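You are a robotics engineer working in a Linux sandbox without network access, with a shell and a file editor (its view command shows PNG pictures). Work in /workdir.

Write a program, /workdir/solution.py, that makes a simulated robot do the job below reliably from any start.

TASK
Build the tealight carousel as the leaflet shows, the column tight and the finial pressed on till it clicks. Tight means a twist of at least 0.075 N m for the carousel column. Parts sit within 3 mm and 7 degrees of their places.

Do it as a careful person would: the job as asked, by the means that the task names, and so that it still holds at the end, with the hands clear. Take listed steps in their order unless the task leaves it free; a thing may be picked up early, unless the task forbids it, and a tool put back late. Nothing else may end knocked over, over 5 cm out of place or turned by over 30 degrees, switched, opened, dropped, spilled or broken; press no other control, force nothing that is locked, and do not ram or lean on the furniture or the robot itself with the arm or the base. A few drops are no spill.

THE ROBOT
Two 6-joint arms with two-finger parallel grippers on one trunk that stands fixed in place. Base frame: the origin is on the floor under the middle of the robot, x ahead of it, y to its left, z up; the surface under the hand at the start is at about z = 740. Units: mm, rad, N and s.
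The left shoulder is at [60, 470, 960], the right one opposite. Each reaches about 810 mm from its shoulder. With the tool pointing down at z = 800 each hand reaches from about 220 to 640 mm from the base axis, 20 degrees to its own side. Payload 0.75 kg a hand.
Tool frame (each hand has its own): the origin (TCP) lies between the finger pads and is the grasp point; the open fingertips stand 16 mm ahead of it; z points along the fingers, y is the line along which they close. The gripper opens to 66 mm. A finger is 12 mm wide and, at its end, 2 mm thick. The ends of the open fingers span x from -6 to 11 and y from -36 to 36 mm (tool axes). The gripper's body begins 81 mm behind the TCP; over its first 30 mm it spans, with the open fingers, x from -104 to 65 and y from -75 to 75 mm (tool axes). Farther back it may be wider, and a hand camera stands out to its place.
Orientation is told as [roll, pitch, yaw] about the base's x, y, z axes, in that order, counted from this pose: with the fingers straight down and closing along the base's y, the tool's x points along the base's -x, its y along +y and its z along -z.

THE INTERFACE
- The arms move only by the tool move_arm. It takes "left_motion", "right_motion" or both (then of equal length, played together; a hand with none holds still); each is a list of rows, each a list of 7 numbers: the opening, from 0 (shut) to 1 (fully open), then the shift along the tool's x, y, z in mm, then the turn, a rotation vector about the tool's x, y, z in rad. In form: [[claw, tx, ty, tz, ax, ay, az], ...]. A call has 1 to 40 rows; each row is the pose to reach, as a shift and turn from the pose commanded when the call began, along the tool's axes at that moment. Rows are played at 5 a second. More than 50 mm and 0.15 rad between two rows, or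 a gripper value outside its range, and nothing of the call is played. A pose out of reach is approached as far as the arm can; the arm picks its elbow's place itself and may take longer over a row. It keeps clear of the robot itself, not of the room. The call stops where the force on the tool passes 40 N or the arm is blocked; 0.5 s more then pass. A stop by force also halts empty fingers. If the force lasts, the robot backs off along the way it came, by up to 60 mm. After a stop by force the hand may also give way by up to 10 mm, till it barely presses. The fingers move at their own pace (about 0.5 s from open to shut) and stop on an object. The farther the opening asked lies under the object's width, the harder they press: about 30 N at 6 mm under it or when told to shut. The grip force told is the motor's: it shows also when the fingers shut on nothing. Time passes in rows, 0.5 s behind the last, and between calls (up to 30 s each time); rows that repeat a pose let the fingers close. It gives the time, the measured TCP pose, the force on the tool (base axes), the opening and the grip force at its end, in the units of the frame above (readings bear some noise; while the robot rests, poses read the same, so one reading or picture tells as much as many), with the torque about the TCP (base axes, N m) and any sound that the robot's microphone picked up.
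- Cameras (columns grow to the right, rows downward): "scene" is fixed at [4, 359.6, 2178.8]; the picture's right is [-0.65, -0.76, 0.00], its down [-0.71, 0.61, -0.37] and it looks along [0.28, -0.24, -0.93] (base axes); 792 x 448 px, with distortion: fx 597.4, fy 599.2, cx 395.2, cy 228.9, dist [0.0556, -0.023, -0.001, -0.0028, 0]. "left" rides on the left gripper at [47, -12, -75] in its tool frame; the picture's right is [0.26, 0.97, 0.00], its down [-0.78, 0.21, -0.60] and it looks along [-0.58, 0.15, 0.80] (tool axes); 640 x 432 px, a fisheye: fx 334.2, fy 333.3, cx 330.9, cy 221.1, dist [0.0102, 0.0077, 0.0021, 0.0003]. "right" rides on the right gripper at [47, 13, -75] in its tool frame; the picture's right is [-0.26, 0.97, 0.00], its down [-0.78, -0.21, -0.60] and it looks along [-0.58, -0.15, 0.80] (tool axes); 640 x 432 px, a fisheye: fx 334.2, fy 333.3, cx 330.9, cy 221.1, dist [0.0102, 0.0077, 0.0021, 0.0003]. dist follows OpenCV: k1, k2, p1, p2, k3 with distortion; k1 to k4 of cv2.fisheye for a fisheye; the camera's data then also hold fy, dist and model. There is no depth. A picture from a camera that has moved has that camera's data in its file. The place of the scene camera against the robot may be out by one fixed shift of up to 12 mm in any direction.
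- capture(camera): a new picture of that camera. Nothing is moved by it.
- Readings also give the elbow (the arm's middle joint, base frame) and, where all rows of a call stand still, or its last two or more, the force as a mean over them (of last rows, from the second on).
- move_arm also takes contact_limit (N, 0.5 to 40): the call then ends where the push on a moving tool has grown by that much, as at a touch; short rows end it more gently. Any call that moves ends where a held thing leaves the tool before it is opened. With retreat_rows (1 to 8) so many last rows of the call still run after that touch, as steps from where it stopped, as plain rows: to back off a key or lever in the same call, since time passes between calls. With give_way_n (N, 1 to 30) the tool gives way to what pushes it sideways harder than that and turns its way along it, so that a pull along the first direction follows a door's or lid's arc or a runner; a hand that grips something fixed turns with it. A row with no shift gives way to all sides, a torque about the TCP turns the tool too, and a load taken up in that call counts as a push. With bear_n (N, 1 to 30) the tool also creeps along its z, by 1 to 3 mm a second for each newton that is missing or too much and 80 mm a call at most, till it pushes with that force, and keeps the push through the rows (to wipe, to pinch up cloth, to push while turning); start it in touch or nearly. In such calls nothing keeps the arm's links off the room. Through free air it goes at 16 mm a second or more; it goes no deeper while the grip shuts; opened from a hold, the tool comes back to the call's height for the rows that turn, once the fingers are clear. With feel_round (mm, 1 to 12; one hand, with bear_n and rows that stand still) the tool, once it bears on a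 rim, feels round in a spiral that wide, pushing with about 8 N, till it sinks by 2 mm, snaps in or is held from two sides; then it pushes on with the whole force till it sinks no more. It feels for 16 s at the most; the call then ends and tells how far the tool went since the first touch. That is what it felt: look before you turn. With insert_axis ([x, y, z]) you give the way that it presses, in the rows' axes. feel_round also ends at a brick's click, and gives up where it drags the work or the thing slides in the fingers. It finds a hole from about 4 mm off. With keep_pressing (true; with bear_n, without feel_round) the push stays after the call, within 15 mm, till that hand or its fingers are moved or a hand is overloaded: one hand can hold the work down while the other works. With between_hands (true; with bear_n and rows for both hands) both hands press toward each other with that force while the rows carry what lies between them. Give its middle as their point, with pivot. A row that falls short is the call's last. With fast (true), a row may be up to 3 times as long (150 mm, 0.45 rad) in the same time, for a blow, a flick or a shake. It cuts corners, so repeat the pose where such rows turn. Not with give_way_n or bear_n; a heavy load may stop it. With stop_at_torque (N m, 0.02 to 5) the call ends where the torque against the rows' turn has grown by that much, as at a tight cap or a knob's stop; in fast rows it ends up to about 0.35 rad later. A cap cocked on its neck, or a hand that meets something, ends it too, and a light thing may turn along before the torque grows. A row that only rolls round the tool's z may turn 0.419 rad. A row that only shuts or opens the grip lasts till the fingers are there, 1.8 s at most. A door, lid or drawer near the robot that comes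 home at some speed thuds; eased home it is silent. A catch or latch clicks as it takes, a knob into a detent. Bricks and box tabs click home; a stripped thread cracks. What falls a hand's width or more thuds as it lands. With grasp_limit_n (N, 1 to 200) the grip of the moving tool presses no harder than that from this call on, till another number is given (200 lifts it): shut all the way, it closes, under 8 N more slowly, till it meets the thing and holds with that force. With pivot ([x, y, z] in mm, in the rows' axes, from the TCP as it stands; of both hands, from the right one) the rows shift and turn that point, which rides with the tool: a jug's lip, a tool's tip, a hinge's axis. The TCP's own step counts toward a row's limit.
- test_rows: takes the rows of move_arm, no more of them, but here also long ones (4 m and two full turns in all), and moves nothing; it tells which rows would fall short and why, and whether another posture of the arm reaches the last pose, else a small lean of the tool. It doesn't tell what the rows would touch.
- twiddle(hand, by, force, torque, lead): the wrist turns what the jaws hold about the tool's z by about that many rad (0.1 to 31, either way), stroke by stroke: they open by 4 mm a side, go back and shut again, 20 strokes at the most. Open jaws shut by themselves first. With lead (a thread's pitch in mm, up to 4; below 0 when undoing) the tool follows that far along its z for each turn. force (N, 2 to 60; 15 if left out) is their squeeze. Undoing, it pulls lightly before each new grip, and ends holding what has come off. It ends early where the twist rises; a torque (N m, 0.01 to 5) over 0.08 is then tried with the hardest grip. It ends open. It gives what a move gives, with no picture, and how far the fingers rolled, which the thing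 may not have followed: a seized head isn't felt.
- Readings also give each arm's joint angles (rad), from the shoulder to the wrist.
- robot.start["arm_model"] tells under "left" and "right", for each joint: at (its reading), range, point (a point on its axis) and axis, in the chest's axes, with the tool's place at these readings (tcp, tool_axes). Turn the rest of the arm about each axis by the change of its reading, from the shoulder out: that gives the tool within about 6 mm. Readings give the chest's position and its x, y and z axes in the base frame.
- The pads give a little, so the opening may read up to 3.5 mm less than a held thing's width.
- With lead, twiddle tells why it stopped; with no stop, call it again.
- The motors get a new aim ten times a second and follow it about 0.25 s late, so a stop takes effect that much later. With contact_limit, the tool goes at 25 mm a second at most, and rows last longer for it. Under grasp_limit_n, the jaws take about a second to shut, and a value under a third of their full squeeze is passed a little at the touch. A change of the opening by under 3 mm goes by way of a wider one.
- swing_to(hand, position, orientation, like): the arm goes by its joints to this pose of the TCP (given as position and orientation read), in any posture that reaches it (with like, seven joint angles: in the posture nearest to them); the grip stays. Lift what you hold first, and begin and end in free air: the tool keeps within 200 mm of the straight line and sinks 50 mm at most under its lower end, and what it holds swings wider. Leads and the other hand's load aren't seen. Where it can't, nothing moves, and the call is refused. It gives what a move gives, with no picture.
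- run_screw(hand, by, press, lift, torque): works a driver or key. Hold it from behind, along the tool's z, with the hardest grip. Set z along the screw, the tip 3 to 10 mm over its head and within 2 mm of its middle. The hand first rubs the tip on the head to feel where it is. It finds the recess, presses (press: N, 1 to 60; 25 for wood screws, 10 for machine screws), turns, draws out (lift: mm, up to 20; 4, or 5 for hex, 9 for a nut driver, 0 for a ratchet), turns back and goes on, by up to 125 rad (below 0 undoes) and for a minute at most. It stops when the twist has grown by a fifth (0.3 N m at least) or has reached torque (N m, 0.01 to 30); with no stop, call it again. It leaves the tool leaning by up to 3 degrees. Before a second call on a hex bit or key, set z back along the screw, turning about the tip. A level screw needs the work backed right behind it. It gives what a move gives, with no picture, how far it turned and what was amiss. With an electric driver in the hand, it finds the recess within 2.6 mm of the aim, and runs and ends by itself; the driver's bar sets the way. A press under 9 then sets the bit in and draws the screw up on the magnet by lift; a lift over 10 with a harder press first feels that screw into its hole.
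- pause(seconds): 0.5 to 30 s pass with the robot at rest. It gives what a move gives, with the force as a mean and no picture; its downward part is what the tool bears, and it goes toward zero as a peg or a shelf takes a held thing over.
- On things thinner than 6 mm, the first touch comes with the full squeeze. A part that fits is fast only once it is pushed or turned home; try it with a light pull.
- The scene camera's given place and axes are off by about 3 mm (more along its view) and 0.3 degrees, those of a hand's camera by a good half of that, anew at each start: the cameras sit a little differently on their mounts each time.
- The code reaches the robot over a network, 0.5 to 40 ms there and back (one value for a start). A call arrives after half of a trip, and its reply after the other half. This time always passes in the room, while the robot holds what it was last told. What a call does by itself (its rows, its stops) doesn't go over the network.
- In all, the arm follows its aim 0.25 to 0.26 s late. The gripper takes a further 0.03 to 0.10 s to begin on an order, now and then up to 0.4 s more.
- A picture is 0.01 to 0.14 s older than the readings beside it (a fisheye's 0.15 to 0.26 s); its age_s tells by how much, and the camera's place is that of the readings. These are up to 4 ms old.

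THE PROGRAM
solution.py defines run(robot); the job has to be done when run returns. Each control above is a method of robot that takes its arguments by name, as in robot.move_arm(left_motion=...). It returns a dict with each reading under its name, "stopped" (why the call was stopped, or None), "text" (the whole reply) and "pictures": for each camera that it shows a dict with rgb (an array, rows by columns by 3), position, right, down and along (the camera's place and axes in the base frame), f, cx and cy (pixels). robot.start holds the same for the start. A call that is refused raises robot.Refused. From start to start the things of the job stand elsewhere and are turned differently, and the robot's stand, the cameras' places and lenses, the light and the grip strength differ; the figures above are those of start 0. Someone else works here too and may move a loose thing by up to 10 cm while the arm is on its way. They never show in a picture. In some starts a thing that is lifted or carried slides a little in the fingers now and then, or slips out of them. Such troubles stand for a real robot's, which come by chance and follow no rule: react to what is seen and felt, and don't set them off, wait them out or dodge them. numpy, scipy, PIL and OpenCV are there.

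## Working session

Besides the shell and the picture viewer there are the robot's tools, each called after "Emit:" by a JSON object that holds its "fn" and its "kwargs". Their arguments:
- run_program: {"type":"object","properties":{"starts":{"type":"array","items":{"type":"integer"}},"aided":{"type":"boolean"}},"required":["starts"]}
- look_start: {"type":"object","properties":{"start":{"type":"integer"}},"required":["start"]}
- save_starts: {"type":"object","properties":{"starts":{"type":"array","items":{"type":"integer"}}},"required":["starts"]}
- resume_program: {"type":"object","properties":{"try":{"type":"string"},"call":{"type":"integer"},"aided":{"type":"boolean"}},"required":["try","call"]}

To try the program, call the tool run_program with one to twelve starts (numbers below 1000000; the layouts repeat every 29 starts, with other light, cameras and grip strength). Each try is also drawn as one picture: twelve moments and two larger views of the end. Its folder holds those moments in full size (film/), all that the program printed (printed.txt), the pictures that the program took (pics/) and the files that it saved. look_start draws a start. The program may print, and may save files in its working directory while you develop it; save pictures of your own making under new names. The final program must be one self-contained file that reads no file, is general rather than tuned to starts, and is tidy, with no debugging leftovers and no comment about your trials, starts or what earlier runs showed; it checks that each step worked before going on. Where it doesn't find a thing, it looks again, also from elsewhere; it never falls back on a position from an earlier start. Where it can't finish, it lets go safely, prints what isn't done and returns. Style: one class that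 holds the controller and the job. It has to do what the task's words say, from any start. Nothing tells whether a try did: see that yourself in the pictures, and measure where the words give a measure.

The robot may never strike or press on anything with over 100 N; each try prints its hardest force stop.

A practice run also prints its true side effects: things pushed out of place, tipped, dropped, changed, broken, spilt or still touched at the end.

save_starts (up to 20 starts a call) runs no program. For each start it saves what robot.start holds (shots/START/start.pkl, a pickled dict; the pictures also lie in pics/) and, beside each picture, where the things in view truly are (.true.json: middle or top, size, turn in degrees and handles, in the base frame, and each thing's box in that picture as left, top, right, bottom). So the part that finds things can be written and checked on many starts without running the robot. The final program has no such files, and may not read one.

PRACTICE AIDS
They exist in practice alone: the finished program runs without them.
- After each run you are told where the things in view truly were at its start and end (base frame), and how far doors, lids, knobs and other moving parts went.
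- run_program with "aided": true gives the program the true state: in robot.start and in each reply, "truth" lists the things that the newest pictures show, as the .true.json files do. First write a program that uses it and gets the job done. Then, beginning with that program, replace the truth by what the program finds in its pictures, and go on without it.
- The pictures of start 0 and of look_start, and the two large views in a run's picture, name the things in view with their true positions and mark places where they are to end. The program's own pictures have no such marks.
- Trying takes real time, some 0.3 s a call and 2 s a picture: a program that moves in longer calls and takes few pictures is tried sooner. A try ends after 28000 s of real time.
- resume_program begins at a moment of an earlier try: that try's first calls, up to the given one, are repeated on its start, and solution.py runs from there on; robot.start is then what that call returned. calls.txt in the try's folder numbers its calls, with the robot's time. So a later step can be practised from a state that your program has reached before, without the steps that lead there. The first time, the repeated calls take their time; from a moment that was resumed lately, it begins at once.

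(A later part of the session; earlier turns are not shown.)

```bash
cd /workdir; cat src/c_ctrl.py src/d_plan.py
```

```text
class CarouselBuilder:
    """The controller of the two arms, and the job."""

    def __init__(self, robot):
        self.robot = robot
        self.arms = {h: Record(errors=np.zeros(len(ARM_SPREAD)), covariance=np.diag(ARM_SPREAD ** 2),
                               mount=MOUNT[h], q=None, aim=None, trim=np.zeros(6), claw=1.0,
                               sightings=0, load=None, grip=None) for h in HANDS}
        self.take(robot.start)
        for hand, arm in self.arms.items():
            view = make_view(robot.start['pictures'][hand])
            view.width = arm.width
            arm.mount = mount_from_fingers([view], hand)
            arm.errors[21:24] = (arm.mount - MOUNT[hand])[:3, 3]
            self.guess_aim(hand)
        self.scene = make_view(robot.start['pictures']['scene'])
        self.mat = self.find_mat()
        self.things = []

    # ------------------------------------------------------- readings and poses
    def take(self, reply):
        """Notes the readings of a reply."""
        self.reply = reply
        for hand, arm in self.arms.items():
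            pose = frame(Rotation.from_euler('xyz', reply[hand + '_orientation']).as_matrix() @ DOWN,
                         reply[hand + '_position'])
            told = np.delete(reply[hand + '_joint angles'], 2) * np.where([1, 0, 0, 1, 0, 1], -SIDE[hand], 1)
            q = arm_joints(hand, pose, told)
            q = told if q is None else q
            if arm.q is not None:
                kept = np.ones(len(ARM_SPREAD))
                kept[PLAY] = np.exp(-np.abs(q - arm.q) / .1)
                arm.errors = arm.errors * kept
                arm.covariance = arm.covariance * np.outer(kept, kept) + np.diag((1 - kept ** 2) * ARM_SPREAD ** 2)
            arm.q, arm.width = q, reply[hand + '_gripper_width']
            arm.force = np.array(reply[hand + '_contact_force'])
        return reply

    def tool(self, hand, q=None):
        """The tool's true pose, now or at the joint readings q."""
        arm = self.arms[hand]
        return camera_pose(hand, arm.q if q is None else q, arm.errors) @ inverse(arm.mount)

    def joints_for(self, hand, pose, near=None):
        """The joint readings at which the tool truly has this pose, None out of reach."""
        q = arm_joints(hand, pose, near)
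        if q is None:
            q = arm_joints(hand, nudged(pose, np.r_[20 * unit(SHOULDER[hand] - pose[:3, 3]), 0, 0, 0]), near)
        for _ in range(3):
            if q is None:
                break
            q = arm_joints(hand, nudged(arm_pose(hand, q), difference(pose, self.tool(hand, q))), q)
        return q

    def find_mat(self):
        """The middle of the mat, by the scene camera."""
        mask = cv2.morphologyEx(mat_pixels(self.scene.rgb).astype(np.uint8), cv2.MORPH_OPEN, np.ones((5, 5)))
        points = on_level(self.scene, np.argwhere(mask)[:, ::-1], MAT_Z)[:, :2]
        points = points[(np.abs(points - np.median(points, 0)) < 2 * MAT_HALF).all(1)]
        return np.percentile(points, [.3, 99.7], axis=0).mean(0)

    def look(self, hand):
        """A picture with its true pose. What the mat's grid shows also corrects the arm's model."""
        arm = self.arms[hand]
        view = make_view(self.robot.capture(camera=hand)['pictures'][hand])
        view.hand, view.width = hand, arm.width
        view.pose = expected = camera_pose(hand, arm.q, arm.errors)
        new = arm.sightings < 4
        found = pose_from_grid(view, self.mat, new) or pose_from_grid(view, self.mat, True)
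        view.on_grid = False
        if found:
            view.pose, covariance = found
            if new:
                view.pose[:2, 3] += cell_from_outline(view, self.mat)
            slopes = np.array([difference(camera_pose(hand, arm.q, arm.errors + step), expected)
                               for step in np.diag(ARM_SPREAD / 10)]).T / (ARM_SPREAD / 10)
            miss = difference(view.pose, expected)
            spread = slopes @ arm.covariance @ slopes.T + covariance + np.diag([.15] * 3 + [.0007] * 3) ** 2
            view.surprise, view.miss = miss @ np.linalg.solve(spread, miss), miss
            if view.surprise < 400:
                gain = arm.covariance @ slopes.T @ np.linalg.inv(spread)
                arm.errors = arm.errors + gain @ miss
                arm.covariance = arm.covariance - gain @ spread @ gain.T
                arm.sightings += 1
                view.on_grid = True
        if not view.on_grid or np.trace(covariance[:3, :3]) > .3:
            view.pose = camera_pose(hand, arm.q, arm.errors)
        view.tool = view.pose @ inverse(arm.mount)
        view.screens = hand_parts(hand, view.tool, arm.width)[:2]
        view.screens += hand_parts(OTHER[hand], self.tool(OTHER[hand]), self.arms[OTHER[hand]].width)
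        return view

    # ------------------------------------------------------------------ moving
    def resting_aim(self, hand, q, push=0.0):
        """The joint aims that hold the arm at q; push, -1 to 1, takes up each joint's friction."""
        weight = weight_torques(hand, q)
        return (q + SAG[0] + SAG[1] * weight + self.arms[hand].trim
                + push * (STICTION[0] + STICTION[1] * np.abs(weight)))

    def guess_aim(self, hand):
        arm = self.arms[hand]
        arm.aim, arm.aim_known = arm_pose(hand, self.resting_aim(hand, arm.q)), False

    def play(self, hand, aims, claws=None, **options):
        """Sends the arm through joint aims, a row each. Tells whether all were played."""
        arm = self.arms[hand]
        claws = [arm.claw] * len(aims) if claws is None else claws
        poses = [arm_pose(hand, q) for q in aims]
        while poses:
            rows, back = [], inverse(arm.aim)
            for pose, claw in zip(poses[:40], claws):
                step = back @ pose
                turn = turn_of(step[:3, :3])
                if np.linalg.norm(turn) > 2 and rows:
                    break
                rows.append([float(v) for v in (claw, *step[:3, 3], *turn)])
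            reply = self.take(self.robot.move_arm(**{hand + '_motion': rows}, **options))
            arm.aim, arm.claw = poses[len(rows) - 1], claws[len(rows) - 1]
            if reply['stopped']:
                self.guess_aim(hand)
                return False
            poses, claws = poses[len(rows):], claws[len(rows):]
        return True

    def swing(self, hand, q):
        """Goes through free air to the joint readings q, after which the arm's aim is known."""
        arm = self.arms[hand]
        arm.trim = np.zeros(6)
        aim = arm_pose(hand, self.resting_aim(hand, q))
        like = np.insert(q * np.where([1, 0, 0, 1, 0, 1], -SIDE[hand], 1), 2, 0)
        self.take(self.robot.swing_to(
            hand=hand, position=aim[:3, 3].tolist(), like=like.tolist(),
            orientation=Rotation.from_matrix(aim[:3, :3] @ DOWN).as_euler('xyz').tolist()))
        arm.aim, arm.aim_known = aim, True

    def follow(self, hand, path, pace=35.0, hold=1, relax=True, **options):
        """Follows a list of joint readings at pace mm a row, making up for sag and friction."""
        arm = self.arms[hand]
        corners, rows = [arm.q] + list(path), []
        for a, b in zip(corners, corners[1:]):
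            poses = [arm_pose(hand, a + (b - a) * t) for t in np.linspace(0, 1, 5)]
            steps = np.array([difference(p, o) for o, p in zip(poses, poses[1:])])
            rows.append(4 * max(np.linalg.norm(steps[:, :3], axis=1).max() / pace, 1e-6,
                                np.linalg.norm(steps[:, 3:], axis=1).max() / min(.105, pace / 200)))
        times = np.r_[0, np.cumsum(rows)]
        samples = np.linspace(0, times[-1], int(np.ceil(times[-1])) + 1)
        track = np.array([np.interp(samples, times, joint) for joint in np.array(corners).T]).T
        pushes = np.clip(np.diff(track, axis=0) * min(len(track) - 1, 4) / .001, -1, 1)
        aims = [self.resting_aim(hand, q, push) for q, push in zip(track[1:], pushes)]
        aims += aims[-1:] * hold + [self.resting_aim(hand, track[-1])] * relax
        return self.play(hand, aims, **options)

    def line(self, hand, pose, start=None):
        """Joint readings along the straight way to a true pose, None where it is out of reach."""
        q = self.arms[hand].q if start is None else start
        origin = self.tool(hand, q)
        step = difference(pose, origin)
        count = int(max(np.linalg.norm(step[:3]) / 15, np.linalg.norm(step[3:]) / .15)) + 1
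        path = []
        for i in range(count):
            q = self.joints_for(hand, nudged(origin, step * (i + 1) / count), q)
            if q is None or np.any(q < JOINT_LOW + .03) or np.any(q > JOINT_HIGH - .03):
                return None
            path.append(q)
        return path

    def move(self, hand, pose, pace=20.0, **options):
        path = self.line(hand, pose)
        if path is None:
            raise Trouble('a place is out of reach')
        return self.follow(hand, path, pace, **options)

    def settle(self, hand, pose, within=.5, point=(0, 0, 0), tries=8):
        """Creeps to a true pose in free air till the tool's point is that near its place."""
        arm = self.arms[hand]
        for _ in range(tries):
            now = self.tool(hand)
            miss = carry(pose, point) - carry(now, point)
            if np.linalg.norm(miss * [1, 1, .5]) < within and np.linalg.norm(difference(pose, now)[3:]) < .02:
                return True
            goal = self.joints_for(hand, pose, arm.q)
            if goal is None:
                raise Trouble('a place is out of reach')
            self.follow(hand, [goal], 10.0)
            arm.trim = np.clip(arm.trim + .5 * (goal - arm.q), -.03, .03)
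        return False

    def set_claw(self, hand, width, **options):
        arm = self.arms[hand]
        rows = [[float(np.clip(width / FULL_OPENING, 0, 1)), 0, 0, 0, 0, 0, 0]] * 2
        self.take(self.robot.move_arm(**{hand + '_motion': rows}, **options))
        arm.claw = rows[0][0]

    # ------------------------------------------------------------ keeping clear
    def ground(self, points):
        """The height of the mat or the table under points."""
        return np.where((np.abs(points[..., :2] - self.mat) < MAT_HALF + 2).all(-1), MAT_Z, TABLE_Z)

    def pose_of(self, thing):
        return thing.pose if thing.hand is None else self.tool(thing.hand) @ self.arms[thing.hand].grip

    def obstacles(self, hand, without=()):
        """Points on all that this hand has to keep clear of, the other arm too."""
        other = OTHER[hand]
        tool, joints, _ = arm_chain(other, self.arms[other].q)
        parts = hand_parts(other, self.tool(other), self.arms[other].width)
        parts += [(SHAPES[t.kind], self.pose_of(t)) for t in self.things
                  if t.hand != hand and not any(t is skipped for skipped in without)]
        forearm = np.linspace(joints[2], joints[4], 20)[:, None] + ARM_RADIUS * np.r_[np.eye(3), -np.eye(3)]
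        return np.vstack([carry(pose, shape.hull) for shape, pose in parts]
                         + [forearm.reshape(-1, 3), LEAFLET + [*self.mat, 0]])

    def room(self, hand, tool, width, points):
        """How far a hand at this pose keeps from points and from the ground."""
        fingers, body = (carry(tool, corners) for corners in (
            np.vstack([(FINGER + [0, width / 2, 0]) * [1, side, 1] for side in (1, -1)]), HAND_BODY[hand].corners))
        return min(hand_room(hand, tool, width, points), 2 * (fingers[:, 2] - self.ground(fingers)).min(),
                   body[:, 2].min() - MAT_Z - 5)

    def way_to(self, hand, goal):
        """Joint readings that lead to goal over what is in the way, as low as is safe."""
        arm, points = self.arms[hand], self.obstacles(hand)
        tree = cKDTree(points)
        width = max(arm.width, arm.claw * FULL_OPENING * (arm.load is None))
        load = carry(arm.grip, SHAPES[arm.load.kind].hull[::6]) if arm.load else np.zeros((0, 3))

        def room_at(q):
            tool, joints = self.tool(hand, q), arm_chain(hand, q)[1]
            carried = carry(tool, load)
            return tool[:3, 3], min(
                self.room(hand, tool, width, points), carried[:, 2].min(initial=1e4) - MAT_Z,
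                tree.query(carried, distance_upper_bound=40)[0].min(initial=40),
                tree.query(np.linspace(joints[2], joints[4], 12), distance_upper_bound=90)[0].min() - ARM_RADIUS)

        ends, best = [room_at(arm.q), room_at(goal)], (-np.inf, None)
        lifts = (0, .06, .12, .2, .3, .45)
        for first, last in sorted(((a, b) for a in lifts for b in lifts), key=lambda ab: sum(ab) + max(ab)):
            corners = [arm.q, arm.q - first * SHOULDER_STEP, goal - last * SHOULDER_STEP, goal]
            samples = np.vstack([np.linspace(a, b, int(np.abs((b - a) * [25, 25, 20, 10, 10, 6]).max()) + 2)[1:]
                                 for a, b in zip(corners, corners[1:])])
            spare = np.inf
            for q in samples[np.argsort(np.arange(len(samples)) % 4, kind='stable')]:
                place, room = room_at(q)
                spare = min(spare, room - min(22, *(free - 2 + .2 * np.linalg.norm(place - end) for end, free in ends)))
                if spare < min(best[0], 0):
                    break
            if spare >= 0:
                return corners[1:]
            best = max(best, (spare, corners[1:]), key=lambda option: option[0])
        if best[0] < -15:
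            raise Trouble('the way is blocked')
        return best[1]

    def travel(self, hand, pose):
        """Goes to a true pose over what is in the way."""
        goal = self.joints_for(hand, pose)
        if goal is None:
            raise Trouble('a place is out of reach')
        if not self.follow(hand, self.way_to(hand, goal)):
            raise Trouble('the arm was stopped on its way')

    def park(self, hand):
        pose = frame(DOWN, [280, 450 * SIDE[hand], 980])
        if np.linalg.norm(difference(pose, self.tool(hand))[:3]) > 40:
            self.travel(hand, pose)

    # ---------------------------------------------------------- choosing grasps
    def reach_costs(self, hand, tools, ways):
        """Joint angles for true tool poses, and how awkward they are there and ways further."""
        arm = self.arms[hand]
        zeros = arm.errors[:6]
        tools = shift(*-arm.errors[16:19]) @ tools
        q, costs = postures(hand, tools, zeros)
        for way in ways:
            moved = tools.copy()
            moved[:, :3, 3] += way
            further, cost = postures(hand, moved, zeros)
            costs = np.where(np.abs(further - q).max(1) < 1, np.maximum(costs, .5 * cost), np.inf)
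        return q, costs

    def picks(self, thing, hand):
        """The grasps by which a hand can reach a thing where it lies, each with its cost so far."""
        grasps, spins = GRASPS[thing.kind]
        tools = (thing.pose @ spins[None] @ np.array([g.pose for g in grasps])[:, None]).reshape(-1, 4, 4)
        costs = self.reach_costs(hand, tools, [-APPROACH * tools[:, :3, 2], 30 * UP])[1]
        costs = np.where(tools[:, 2, 2] < -.45, costs + 2 * (1 + tools[:, 2, 2]), np.inf)
        return [Record(hand=hand, grasp=grasps[i // len(spins)], held_at=inverse(thing.pose) @ tools[i],
                       cost=costs[i] + grasps[i // len(spins)].cost) for i in np.flatnonzero(costs < np.inf)]

    def opening_for(self, hand, tool, width, points):
        """The best opening with which to come at a grasp, and the cost of how tight that is."""
        options = []
        for gap in (7, 4.5, 2.5):
            opening = min(width + 2 * gap, FULL_OPENING)
            room = min(self.room(hand, tool @ shift(z=-back), opening, points) + back / 20 for back in (0, 18, 40))
            room = min(room, self.room(hand, tool, width, points))
            options.append((tightness(room) + tightness(gap) / 2, opening))
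            if room > gap:
                break
        return min(options)

    def best_setting(self, hand, grip, width, goals, entry, points):
        """Of the poses goals, the one in which a hand can best set down what it holds by
        grip, coming down from entry mm above; with its cost."""
        tools = goals @ inverse(grip)
        costs = self.reach_costs(hand, tools, [(entry + 15) * UP, -25 * tools[:, :3, 2]])[1]
        costs += 2 * (1 + tools[:, 2, 2])
        best = (np.inf, None)
        for i in np.argsort(costs)[:40]:
            if costs[i] >= best[0]:
                break
            room = min(self.room(hand, tools[i], width + 6, points),
                       self.room(hand, tools[i] @ shift(z=-20), width + 6, points),
                       self.room(hand, shift(z=entry) @ tools[i], width, points))
            if costs[i] + tightness(room) < best[0]:
                best = (costs[i] + tightness(room), goals[i])
        return best

    def best_pick(self, thing, onward, hands=HANDS):
        """The cheapest grasp of a thing, where onward tells what a hand and grasp cost later."""
        best, options, points = None, [], {}
        for hand in hands:
            points[hand] = near(self.obstacles(hand, [thing]), thing.pose, 330)
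            later = {}
            for pick in self.picks(thing, hand):
                if id(pick.grasp) not in later:
                    later[id(pick.grasp)] = onward(hand, pick.grasp)
                pick.cost += later[id(pick.grasp)]
                options.append(pick)
        for pick in sorted(options, key=lambda option: option.cost):
            if pick.cost >= (best.cost if best else np.inf):
                break
            tight, pick.opening = self.opening_for(pick.hand, thing.pose @ pick.held_at, pick.grasp.width,
                                                   points[pick.hand])
            pick.cost += tight
            if pick.cost < (best.cost if best else np.inf):
                best = pick
        return best
```

```bash
cd /workdir; cat exp.py solution.py kin.py om.py vw.py
```

```text
import sys; sys.path.insert(0,'/workdir')
from sol import *
from kin import Rec,dump_views
import vw,time
np.set_printoptions(precision=2,suppress=True,linewidth=170)
FLAT=np.array([3,3,.01,1e-4,1e-4,.1])
NAMES={'beeswax tealight':'tealight','carousel base':'base','green deck':'deck','wooden tulip':'tulip','vane hub':'hub','card vane':'vane'}
class Exp(CarouselBuilder):
    n=0
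    def say(s,*a): print('%.0f'%s.reply['time_s'],*a)
    def shot(s,v,tag,*pairs,P=None,half=45):
        im,pr=vw.aimed(v,carry(v.tool,[8,0,22]) if P is None else P,half,400)
        for k,(sh,p) in enumerate(pairs):
            for u in pr(carry(p,sh.points[visible_edges(v,sh,p,[q for q in pairs if q[0] is not sh])])): cv2.circle(im,(int(u[0]*16),int(u[1]*16)),12,[(0,0,255),(255,0,0),(0,255,0)][k%3],-1,cv2.LINE_AA,4)
        cv2.putText(im,'%d %s'%(s.n,tag),(3,14),0,.5,(255,255,0)); vw.save('o%03d.png'%s.n,im); s.n+=1
    def add(s,kind,pose): t=Record(kind=kind,pose=pose,hand=None); s.things.append(t); return t
    def boot(s):
        for h in HANDS:
            s.swing(h,arm_joints(h,frame(DOWN,[300,400*SIDE[h],1000])))
        for h in HANDS:
            for x,y,z,yaw in ((460,180,950,-.6),(480,270,940,-1.6),(340,200,940,.6)):
                s.follow(h,[arm_joints(h,frame(rot_z(yaw*SIDE[h])@DOWN@rot_y(.2),[x,y*SIDE[h],z]))]); s.look(h)
            s.park(h)
        for k,x,y in (('vane rack',-90,255),('vane rack',-90,-255),('tulip rack',115,-290)): s.add(k,shift(*(s.mat+[x,y]),MAT_Z))
    def screens(s,t): return [(SHAPES[o.kind],s.pose_of(o)) for o in s.things if o is not t]
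    def refit(s,t,v,spread=FLAT,reaches=(8,5,3,2,2)):
        T,a,n=fit_edges([v],SHAPES[t.kind],t.pose,spread,reaches,s.screens(t)); s.say('refit',t.kind,difference(T,t.pose)*[1,1,1,57,57,57],'%.2f'%a,n,v.on_grid); t.pose=T
    def regrip(s,h,v,spread=(1,.4,1,.015,.025,.015),reaches=(6,4,3,2,2)):
        a=s.arms[h]; T0=v.tool@a.grip; T,ag,n=fit_edges([v],SHAPES[a.load.kind],T0,np.array(spread),reaches); g=inverse(v.tool)@T
        s.say('grip',difference(g,a.grip)*[1,1,1,57,57,57],'%.2f'%ag,n,'w',a.width); a.grip=g
    def grab(s,t,p,spread=FLAT,lift=30):
        h=p.hand; a=s.arms[h]; s.park(OTHER[h]); s.say('pick',t.kind,h,'lean',np.degrees(p.grasp.lean).round(),'cost %.1f'%p.cost,p.opening)
        a.claw=1.; s.travel(h,t.pose@p.held_at@shift(z=-APPROACH)); v=s.look(h); T0=t.pose; s.refit(t,v,spread); s.shot(v,'pre',(SHAPES[t.kind],t.pose),P=carry(t.pose,SHAPES[t.kind].middle))
        s.set_claw(h,p.opening); G=t.pose@p.held_at
        s.move(h,G@shift(z=-14),15); s.say(' above',s.settle(h,G@shift(z=-14),1.,TIP,3),difference(G@shift(z=-14),s.tool(h))[:3])
        s.move(h,G,6); s.say(' at',difference(G,s.tool(h))[:3],s.settle(h,G,.8,TIP,4),difference(G,s.tool(h))[:3])
        s.set_claw(h,0); s.say(' shut',a.width,s.reply[h+'_grasp_force'],difference(G,s.tool(h))[:3])
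        a.load=t; t.hand=h; a.grip=inverse(s.tool(h))@t.pose; a.grip[1,3]-=carry(a.grip,carry(p.held_at,TIP))[1]
        if lift:
            s.move(h,shift(z=lift)@s.tool(h),8); v=s.look(h); s.regrip(h,v); s.shot(v,'held',(SHAPES[t.kind],v.tool@a.grip))
    def drop(s,h,extra=10,back=30):
        a=s.arms[h]; t=a.load; t.pose=s.pose_of(t); s.follow(h,[a.q],relax=False,hold=0); s.set_claw(h,min(66,a.width+extra)); t.hand=None; a.load=None
        s.move(h,s.tool(h)@shift(z=-back),8)
    def insert(s,h,host,goals,entry,push=3,first=12):
        a=s.arms[h]; t=a.load; pts=near(s.obstacles(h),goals[0],400)
        c,goal=s.best_setting(h,a.grip,a.width,goals,entry,pts); rel=inverse(host.pose)@goal; s.say('setting cost',c)
        tool=lambda up:shift(z=up)@host.pose@rel@inverse(a.grip)
        s.travel(h,tool(max(first,entry+12)+10)); 
        for up in (max(first,entry+12),entry+2.5,entry+2.5):
            s.move(h,tool(up),8); ok=s.settle(h,tool(up),.5 if up<entry+3 else 2,a.grip[:3,3],5); v=s.look(h); s.regrip(h,v); s.refit(host,v); s.shot(v,'hover',(SHAPES[t.kind],v.tool@a.grip),(SHAPES[host.kind],host.pose))
            s.say(' hover',ok,difference(v.tool@a.grip,host.pose@rel)*[1,1,1,57,57,57],difference(s.pose_of(t),host.pose@rel)[:3])
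        for up in list(np.arange(entry-2,0,-8))+[-push]:
            s.move(h,tool(up),3); s.say(' down %.0f'%up,difference(s.pose_of(t),host.pose@rel)*[1,1,1,57,57,57],a.force,s.reply['stopped'],s.reply.get('sound'))
        v=s.look(h); s.shot(v,'in',(SHAPES[t.kind],v.tool@a.grip),(SHAPES[host.kind],host.pose))
    def put(s,t,host,goals,entry,spread=FLAT,**k):
        pts={h:near(s.obstacles(h,[t]),goals[0],400) for h in HANDS}; t0=time.time()
        p=s.best_pick(t,lambda h,g:s.best_setting(h,inverse(g.pose),g.width,goals,entry,pts[h])[0] if g.fits else np.inf); s.say('planned in %.1f'%(time.time()-t0))
        s.grab(t,p,spread); s.insert(p.hand,host,goals,entry,**k); return p.hand
    def check(s,h,t,spread=(2,2,2,.05,.05,.1)):
        v=s.look(h); s.refit(t,v,np.array(spread)); s.shot(v,'after',(SHAPES[t.kind],t.pose),P=carry(t.pose,SHAPES[t.kind].middle))
    def seed0(s):
        d=np.array([*(s.mat-[454,0]),0])
        P=lambda x,y,yaw=0,z=748:frame(rot_z(np.radians(yaw)),np.array([x,y,z])+d)
        s.base=s.add('base',P(509.5,-18.9,175)); s.tea=[s.add('tealight',P(*p)) for p in ((293.4,33),(282.4,170),(322.5,-121.7),(315.4,-302))]
        s.deck=s.add('deck',P(293.6,264.2,-4)); s.tul=[s.add('tulip',P(*p)) for p in ((527.4,-213),(299.4,-246),(312.6,-191.8))]
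        s.hub=s.add('hub',P(564.3,-159.8,-90)); s.col=s.add('column',P(569.4,150.2,22.6)); s.fin=s.add('finial',P(415.4,312.1))
        s.v0=s.add('vane',P(364.4,255.2,0,766)); s.v88=s.add('vane',frame(turn_by(np.radians([-75.83,64.99,-82.73])),np.array([457.24,-134.4,752.46])+d)@shift(.9,0,0))
import sys; sys.path.insert(0,'/workdir')
from exp import *
def run(robot):
    robot=Rec(robot); s=Exp(robot)
    try:
        s.boot(); s.seed0(); b=s.base
        p=s.best_pick(b,lambda h,g:0,['right']); h=p.hand; s.grab(b,p,lift=0); print(s.reply['text'])
        goal=shift(-95,-15,0)@s.tool(h); s.move(h,goal,6); s.say('dragged',difference(goal,s.tool(h))*[1,1,1,57,57,57],s.arms[h].force,s.arms[h].width)
        s.drop(h,back=50); b.pose=frame(rot_z(np.arctan2(b.pose[1,0],b.pose[0,0])),[*b.pose[:2,3],748]); s.set_claw(h,66); v=s.look(h); s.refit(b,v,FLAT*[3,3,1,1,1,3],(20,14,8,5,3,2)); s.shot(v,'base',(SHAPES['base'],b.pose),P=b.pose[:3,3],half=90)
        for t,k in ((s.tea[0],0),(s.tea[2],2)):
            h=s.put(t,b,b.pose@shift(*RINGS[k])@turns(24),5); s.drop(h); s.check(h,t)
        # column to a near spot, then again from straight above
        t=s.col; spot=shift(470,170,748)@turns(24)
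        pts=s.obstacles('left',[t]); p=s.best_pick(t,lambda h,g:s.best_setting(h,inverse(g.pose),g.width,spot,5,pts)[0],['left']); h='left'; a=s.arms[h]
        s.grab(t,p); goal=s.best_setting(h,a.grip,14,spot,5,pts)[1]; s.travel(h,shift(z=25)@goal@inverse(a.grip)); s.move(h,shift(z=-2)@goal@inverse(a.grip),4); s.say('set',difference(s.pose_of(t),goal)*[1,1,1,57,57,57])
        s.drop(h,back=70); t.pose=frame(rot_z(np.arctan2(t.pose[1,0],t.pose[0,0])),[*t.pose[:2,3],748]); s.check(h,t,FLAT)
    finally: robot.dump(); pickle_state(s)
def pickle_state(s):
    import pickle; pickle.dump({k:v for k,v in vars(s).items() if k not in('robot','scene','reply')},open('state.pkl','wb'))
import numpy as np, pickle, time, cv2
from scipy.spatial.transform import Rotation as Rot
DOWN=np.diag([-1.,1,-1])
SIGN={'left':np.array([-1,1,1,-1,1,-1.]),'right':np.ones(6)}
SHOULDER={'left':np.array([60,470,960.]),'right':np.array([60,-470,960.])}
LO=np.array([-3.05,-1.81,0.035,-3.05,-1.83,-3.05]); HI=np.array([3.05,1.22,3.10,3.05,2.19,3.05])
def rx(a): c,s=np.cos(a),np.sin(a); return np.array([[1,0,0],[0,c,-s],[0,s,c]])
def ry(a): c,s=np.cos(a),np.sin(a); return np.array([[c,0,s],[0,1,0],[-s,0,c]])
def rz(a): c,s=np.cos(a),np.sin(a); return np.array([[c,-s,0],[s,c,0],[0,0,1]])
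def frame(R=np.eye(3),p=(0,0,0)):
    T=np.eye(4); T[:3,:3]=R; T[:3,3]=p; return T
def pose(r,h): return frame(Rot.from_euler('xyz',r[h+'_orientation']).as_matrix()@DOWN,r[h+'_position'])
def mk(p,rpy): return frame(Rot.from_euler('xyz',rpy).as_matrix()@DOWN,p)
def joints(r,h): return np.delete(r[h+'_joint angles'],2)*SIGN[h]
L3=199.7
def chain(h,q):
    R1=rz(q[0]); R2=R1@ry(q[1]); R3=R2@ry(q[2]); R4=R3@rz(q[3]); R5=R4@ry(q[4]); R6=R5@rz(q[5])
    s=SHOULDER[h]; e=s+R2@[60,0,300]; w=e+R3[:,2]*300; t=w+R6[:,2]*L3
    return frame(R6,t),np.array([s,s,e,e,w,w]),np.array([R1[:,2],R2[:,1],R3[:,1],R4[:,2],R5[:,1],R6[:,2]])
def fk(h,q): return chain(h,q)[0]
def jac(h,q):
    T,P,A=chain(h,q); return np.vstack([np.cross(A,T[:3,3]-P).T,A.T])
def ik(h,T,flip=False):
    w=T[:3,3]-T[:3,2]*L3-SHOULDER[h]; r=np.hypot(w[0],w[1]); d=np.linalg.norm(w); a=np.hypot(60,300); b=300.; off=np.arctan2(60,300)
    c=(d*d-a*a-b*b)/(2*a*b)
    if abs(c)>1: return None
    e=np.arccos(c); q1=np.arctan2(w[1],w[0]); q2=np.arctan2(r,w[2])-np.arctan2(b*np.sin(e),a+b*c)-off; q3=e+off
    M=(rz(q1)@ry(q2+q3)).T@T[:3,:3]; s=-1 if flip else 1
    return np.array([q1,q2,q3,np.arctan2(s*M[1,2],s*M[0,2]),s*np.arccos(np.clip(M[2,2],-1,1)),np.arctan2(s*M[2,1],-s*M[2,0])])
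def ok(q): return q is not None and np.all(q>LO+.1) and np.all(q<HI-.1) and q[2]>.45
class Rec:
    def __init__(s,robot): s.r=robot; s.log=[('start',{},robot.start)]; s.start=robot.start; s.Refused=robot.Refused; s.note=None
    def __getattr__(s,n):
        def f(**k):
            r=getattr(s.r,n)(**k); s.log.append((n,dict(k,note=s.note),r)); return r
        return f
    def dump(s):
        out=[]
        for n,k,r in s.log:
            r=dict(r); r['pictures']={c:dict(p,rgb=cv2.imencode('.png',p['rgb'])[1]) for c,p in r.get('pictures',{}).items()}; out.append((n,k,r))
        pickle.dump(out,open('log.pkl','wb'))
def readlog(d):
    L=pickle.load(open(d+'/log.pkl','rb'))
    for n,k,r in L:
        for p in r['pictures'].values(): p['rgb']=cv2.imdecode(p['rgb'],1)
    return L
class Simple:
    def __init__(s,robot): s.robot=robot; s.r=robot.start; s.cmd={h:pose(s.r,h) for h in SIGN}; s.g={h:1.0 for h in SIGN}
    def swing(s,h,T):
        s.robot.note={h:T}
        s.r=s.robot.swing_to(hand=h,position=T[:3,3].tolist(),orientation=Rot.from_matrix(T[:3,:3]@DOWN).as_euler('xyz').tolist()); s.cmd[h]=T; return s.r
    def goq(s,qs,hold=0,step=30,**kw):
        paths={}; n=1
        for h,q in qs.items():
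            q0=ik(h,s.cmd[h]); P=[fk(h,q0+(q-q0)*t) for t in np.linspace(0,1,11)]
            d=max(max(np.linalg.norm(a[:3,3]-b[:3,3])/step,Rot.from_matrix(a[:3,:3].T@b[:3,:3]).magnitude()/.13) for a,b in zip(P,P[1:]))
            n=max(n,int(np.ceil(d*10))); paths[h]=(q0,q)
        return s.play({h:[fk(h,a+(b-a)*(i+1)/n) for i in range(n)]+[fk(h,b)]*hold for h,(a,b) in paths.items()},**kw)
    def play(s,paths,**kw):
        n=len(next(iter(paths.values())))
        for i in range(0,n,20):
            arg={}
            for h,P in paths.items():
                I=np.linalg.inv(s.cmd[h]); arg[h+'_motion']=[[s.g[h],*map(float,(I@T)[:3,3]),*map(float,Rot.from_matrix((I@T)[:3,:3]).as_rotvec())] for T in P[i:i+20]]; s.cmd[h]=P[i:i+20][-1]
            s.robot.note=dict(s.cmd)
            s.r=s.robot.move_arm(**arg,**kw)
            if s.r['stopped']: print('STOPPED',s.r['stopped'])
        return s.r
def dump_views(V,f,**extra):
    out=[]
    for v in V:
        d={k:x for k,x in vars(v).items() if k not in('tones','screens','labels','rgb')}; d['png']=cv2.imencode('.png',v.rgb)[1]; out.append(d)
    pickle.dump(dict(views=out,**extra),open(f,'wb'))
import sys,glob,cv2,numpy as np
fs=sorted(glob.glob(sys.argv[1]+'/o[0-9]*.png')); a=int(sys.argv[2]) if len(sys.argv)>2 else 0; b=int(sys.argv[3]) if len(sys.argv)>3 else a+20
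ims=[cv2.resize(cv2.imread(f),(360,360),interpolation=cv2.INTER_AREA) for f in fs[a:b]]; c=5
while len(ims)%c: ims.append(0*ims[0])
cv2.imwrite('/workdir/v/a.png',np.vstack([np.hstack(ims[i:i+c]) for i in range(0,len(ims),c)])); print(len(fs))
from sol import *
import pickle
np.set_printoptions(precision=2,suppress=True,linewidth=170)
def save(f,rgb): cv2.imwrite(f,np.ascontiguousarray(rgb[:,:,::-1]))
def tile(ims,cols,f='v/a.png'):
    H=max(i.shape[0] for i in ims);W=max(i.shape[1] for i in ims)
    ims=[cv2.copyMakeBorder(i,0,H-i.shape[0],0,W-i.shape[1],cv2.BORDER_CONSTANT) for i in ims]
    while len(ims)%cols: ims.append(np.zeros_like(ims[0]))
    save(f,np.vstack([np.hstack(ims[i:i+cols]) for i in range(0,len(ims),cols)]))
def aimed(v,P,half,n=300):
    """pinhole view aimed at P, upright; returns image and a projector"""
    P=np.array(P,float); c=v.pose[:3,3]; z=unit(P-c); x=np.cross(z,UP); x=unit(x) if np.linalg.norm(x)>.05 else -v.pose[:3,0]; y=np.cross(z,x); d=np.linalg.norm(P-c)
    g=(np.arange(n)-(n-1)/2)*2*half/n; G=P+g[None,:,None]*x+g[:,None,None]*y
    uv=project(v,G).astype(np.float32); im=cv2.remap(v.rgb,uv[...,0],uv[...,1],cv2.INTER_CUBIC)
    def pr(X):
        X=np.asarray(X,float)-c; s=d/(X@z); return np.stack([X@x*s,X@y*s],-1)*n/2/half+(n-1)/2
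    return im,pr
def upgrade(v):
    red, green, blue = cv2.split(v.rgb.astype(np.float32))
    v.tones = cv2.merge([.7 * (red + green + blue) / 3, red - green, .7 * ((red + green) / 2 - blue)]); v.screens=[]
    return v
def ortho(v,T,a,b,s=4,tick=10,gam=1):
    """picture resampled on the xy plane of frame T"""
    X,Y=np.meshgrid(np.arange(a[0],a[1],1/s),np.arange(b[1],b[0],-1/s)); uv=project(v,carry(T,np.stack([X,Y,0*X],-1))).astype(np.float32)
    im=cv2.remap(v.rgb,uv[...,0],uv[...,1],cv2.INTER_CUBIC); im=((im/255)**gam*255).astype(np.uint8); o=im.copy()
    for x in range(int(np.ceil(a[0]/tick))*tick,int(a[1]),tick): u=int((x-a[0])*s); cv2.line(o,(u,0),(u,9999),(0,0,255)); cv2.putText(im,str(x),(u+1,10),0,.33,(255,0,0))
    for y in range(int(np.ceil(b[0]/tick))*tick,int(b[1]),tick): u=int((b[1]-y)*s); cv2.line(o,(0,u),(9999,u),(0,0,255)); cv2.putText(im,str(y),(0,u-1),0,.33,(255,0,0))
    return cv2.addWeighted(im,.78,o,.22,0)
def overlay(v,shape,pose,half=None,n=300,extra=()):
    im,pr=aimed(v,carry(pose,shape.middle),half or shape.radius*1.2,n)
    for k,(s,p) in enumerate([(shape,pose)]+list(extra)):
        i=visible_edges(v,s,p)
        for u in pr(carry(p,s.points[i])): cv2.circle(im,(int(u[0]*16),int(u[1]*16)),12,(0,0,255) if k==0 else (255,255,0),-1,cv2.LINE_AA,4)
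    return im
def load_views(f):
    d=pickle.load(open(f,'rb')); V=[]
    for x in d['views']:
        v=Record(**x); v.rgb=cv2.imdecode(v.png,1); V.append(upgrade(v))
    d['views']=V; return d
```

View /workdir/start0/pics/000_scene.png

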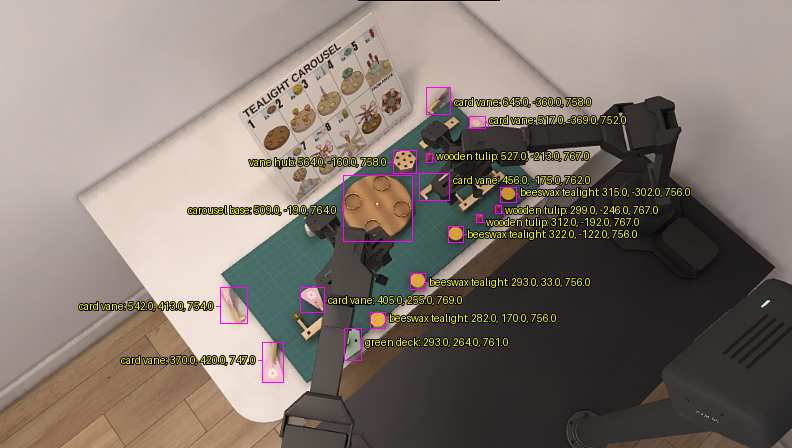

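```bash
cd /workdir; cat runs/009_start0/printed.txt | cut -c1-200 | head -120; ls runs/009_start0 runs; cat shots/0/pics/*scene*.true.json | head -c 1500
```

```text
34 pick base right lean -24.0 cost 1.4 21.6
39 refit base [-0.29  0.02  0.   -0.   -0.   -0.04] 0.77 227 True
43  above True [ 0.21  0.06 -0.87]
44  at [-0.34 -0.4   0.77] True [-0.34 -0.4   0.77]
46  shut 7.1 29.9 [-0.33 -0.3   0.78]
time_s: 45.6
left_position: [283.7, 436.7, 980.1]
left_orientation: [0.007, 0.007, -0.019]
left_contact_force: [0.3, -0.7, -0.1]
left_mean force: [1.32, -0.7, -0.04]
left_wrist_torque: [0.04, 0.01, 0.04]
left_gripper_width: 66.1
left_grasp_force: 0.0
left_joint angles: [0.154, -0.398, 0.0, 2.238, -0.005, 1.311, 0.134]
left_elbow: [0.2, 479.9, 1257.5]
right_position: [508.3, -21.5, 790.6]
right_orientation: [0.025, -0.412, 0.672]
right_contact_force: [2.8, 2.3, 0.7]
right_mean force: [2.83, 3.09, -0.35]
right_wrist_torque: [0.02, -0.07, -0.03]
right_gripper_width: 7.1
right_grasp_force: 29.9
right_joint angles: [0.794, 0.939, 0.0, 1.025, -0.035, 0.766, 0.134]
right_elbow: [255.1, -274.1, 1091.2]
right joints allow a turn about the tool's z of: [2.793, -3.142]
chest position: [0.1, 0.1, 959.9]
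chest axes: [[1.0, 0.0, 0.0], [0.0, 1.0, 0.0], [0.0, 0.0, 1.0]]
50 dragged [-5.39  3.11 -0.19 -0.03  0.29  0.41] [3.8 2.  1.4] 7.1
55 refit base [ 0.37  0.3   0.   -0.   -0.   -0.42] 0.80 232 True
55 planned in 2.3
55 pick tealight right lean 0.0 cost 4.8 51.8
60 refit tealight [ 0.58  0.64  0.   -0.   -0.    0.98] 0.56 162 True
64  above True [ 0.12 -0.03  0.22]
70  at [ 0.57 -0.33  0.81] False [ 0.28 -0.85 -0.4 ]
71  shut 36.3 29.7 [-0.11 -1.15 -0.5 ]
73 grip [-0.53 -0.11 -1.37  0.26 -0.84 -0.06] 0.65 140 w 36.3
73 setting cost 5.202978273340225
77 grip [-0.15  0.02  0.27  0.18 -0.22 -0.02] 0.58 140 w 36.3
77 refit base [ 0.27  0.06 -0.   -0.   -0.    0.14] 0.82 187 True
77  hover True [ 0.43 -0.15 14.99 -0.22 -0.19 -0.32] [ 0.43 -0.16 15.01]
83 grip [-0.03 -0.02  0.04 -0.21 -0.22 -0.03] 0.59 140 w 36.3
83 refit base [ 0.11  0.05 -0.   -0.   -0.   -0.29] 0.81 177 True
83  hover True [0.53 0.02 7.13 0.25 0.02 0.25] [ 0.43 -0.05  7.13]
90 grip [-0.05  0.01  0.04 -0.04 -0.2  -0.03] 0.59 140 w 36.3
90 refit base [-0.05 -0.   -0.   -0.   -0.   -0.04] 0.84 188 True
90  hover False [ 2.48  2.37  9.35  0.62 -0.54  0.06] [2.38 2.24 9.5 ]
92  down 3 [ 0.47 -0.01  3.54  0.21 -0.24  0.06] [-1.1 -1.3 -1.2] None None
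94  down -3 [ 1.5   2.38  0.62  0.53 -0.18 -0.05] [1.9 2.6 2.6] None None
97 refit tealight [-0.3  -0.65  0.13 -0.23  0.15  0.98] 0.47 138 True
97 planned in 1.9
97 pick tealight right lean -12.0 cost 7.5 51.8
103 refit tealight [ 1.03 -0.03  0.   -0.   -0.    1.42] 0.62 166 True
109  above True [-0.59  0.56 -0.11]
115  at [ 1.23 -0.78 -0.13] False [-1.24  1.19 -0.16]
116  shut 36.2 30.1 [-0.74  0.7  -0.24]
118 grip [-0.61 -0.1  -0.92  0.36 -1.27 -0.1 ] 0.67 142 w 36.2
118 setting cost 9.175764327853472
125 grip [ 0.18 -0.04  0.12  0.2  -0.02 -0.07] 0.64 142 w 36.2
125 refit base [-0.2   0.03  0.    0.    0.   -0.23] 0.84 100 True
125  hover True [-0.17  0.32 16.56 -0.16 -0.31  0.25] [-0.18  0.29 16.57]
132 grip [ 0.11 -0.04 -0.15 -0.08  0.05 -0.02] 0.62 142 w 36.2
132 refit base [-0.09 -0.05  0.    0.    0.    0.12] 0.80 97 True
132  hover False [-1.14 -1.4   5.3  -0.33  0.34  0.02] [-1.08 -1.32  5.3 ]
140 grip [-0.1   0.01  0.14  0.05 -0.06 -0.05] 0.65 142 w 36.2
140 refit base [ 0.    0.04  0.    0.    0.   -0.05] 0.84 97 True
140  hover False [ 0.86 -0.76  8.63 -0.22 -0.27  0.04] [ 0.89 -0.79  8.66]
141  down 3 [ 0.53  1.56  2.95  0.23 -0.16 -0.08] [ 6.2  6.4 -1.4] None None
143  down -3 [ 0.21  1.03  0.85  0.22 -0.15 -0.07] [ 0.1 -0.3 -0.4] None None
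147 refit tealight [-1.37 -1.2   2.26 -1.74  1.74  2.22] 0.45 166 True
153 pick column left lean -24.0 cost 1.7 28
157 refit column [-0.02 -0.14 -0.    0.   -0.   -0.16] 0.89 199 True
163  above False [1.18 0.06 0.82]
166  at [-0.13 -0.78  0.31] True [-0.23  0.2  -0.71]
167  shut 12.5 29.8 [-0.43 -0.1  -0.71]
169 grip [-0.53 -0.17 -0.12  0.31 -0.05 -0.  ] 0.78 135 w 12.5
175 set [-0.5  -1.36 -0.11  0.06  0.28 -0.22]
180 refit column [ 0.01  0.85 -0.   -0.   -0.   -1.08] 0.86 199 True
runs:
002_start1
004_start0
005_start0
005_start12
005_start5
005_start8
006_start0
007_start0
008_start0
008_start1
008_start10
008_start11
008_start2
008_start3
008_start4
008_start5
008_start6
008_start7
008_start8
008_start9
009_start0

runs/009_start0:
calls.txt
film
film.png
log.pkl
o000.png
o001.png
o002.png
o003.png
o004.png
o005.png
o006.png
o007.png
o008.png
o009.png
o010.png
o011.png
o012.png
o013.png
o014.png
o015.png
o016.png
o017.png
o018.png
pics
printed.txt
solution.py
state.pkl
{"time_s": 0.0, "things": [{"name": "beeswax tealight", "centre": [293.0, 33.0, 756.0], "size": [38.0, 38.0, 17.0], "yaw": 152.0, "tilt": 0, "foot_top_z": [748.0, 765.0], "box": [410, 273, 425, 289]}, {"name": "beeswax tealight", "centre": [282.0, 170.0, 756.0], "size": [38.0, 38.0, 17.0], "yaw": 135.0, "tilt": 0, "foot_top_z": [748.0, 765.0], "box": [370, 312, 385, 328]}, {"name": "beeswax tealight", "centre": [322.0, -122.0, 756.0], "size": [38.0, 38.0, 17.0], "yaw": -161.0, "tilt": 0, "foot_top_z": [748.0, 765.0], "box": [448, 226, 463, 242]}, {"name": "beeswax tealight", "centre": [315.0, -302.0, 756.0], "size": [38.0, 38.0, 17.0], "yaw": -165.0, "tilt": 0, "foot_top_z": [748.0, 765.0], "box": [500, 187, 516, 202]}, {"name": "carousel base", "centre": [509.0, -19.0, 764.0], "size": [180.0, 180.0,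 33.0], "yaw": 175.0, "tilt": 0, "foot_top_z": [748.0, 781.0], "box": [343, 175, 412, 241]}, {"name": "green deck", "centre": [293.0, 264.0, 761.0], "size": [74.0, 85.0, 26.0], "yaw": -4.0, "tilt": 0, "foot_top_z": [748.0, 774.0], "box": [344, 328, 361, 360]}, {"name": "wooden tulip", "centre": [527.0, -213.0, 767.0], "size": [15.0, 15.0, 39.0], "yaw": -109.0, "tilt": 0, "foot_top_z": [748.0, 787.0], "box": [426, 153, 432, 162]}, {"name": "wooden tulip", "centre": [299.0, -246.0, 767.0], "size": [15.0, 15.0, 39.0], "yaw": 76.0, "tilt": 0, "foot_top_z": [748.0, 787.0], "box": [495, 205, 501, 213]}, {"name": "wooden tulip", "centre": [312.0, -192.0, 767.0], "size": [15.0, 15.0, 39.0
```

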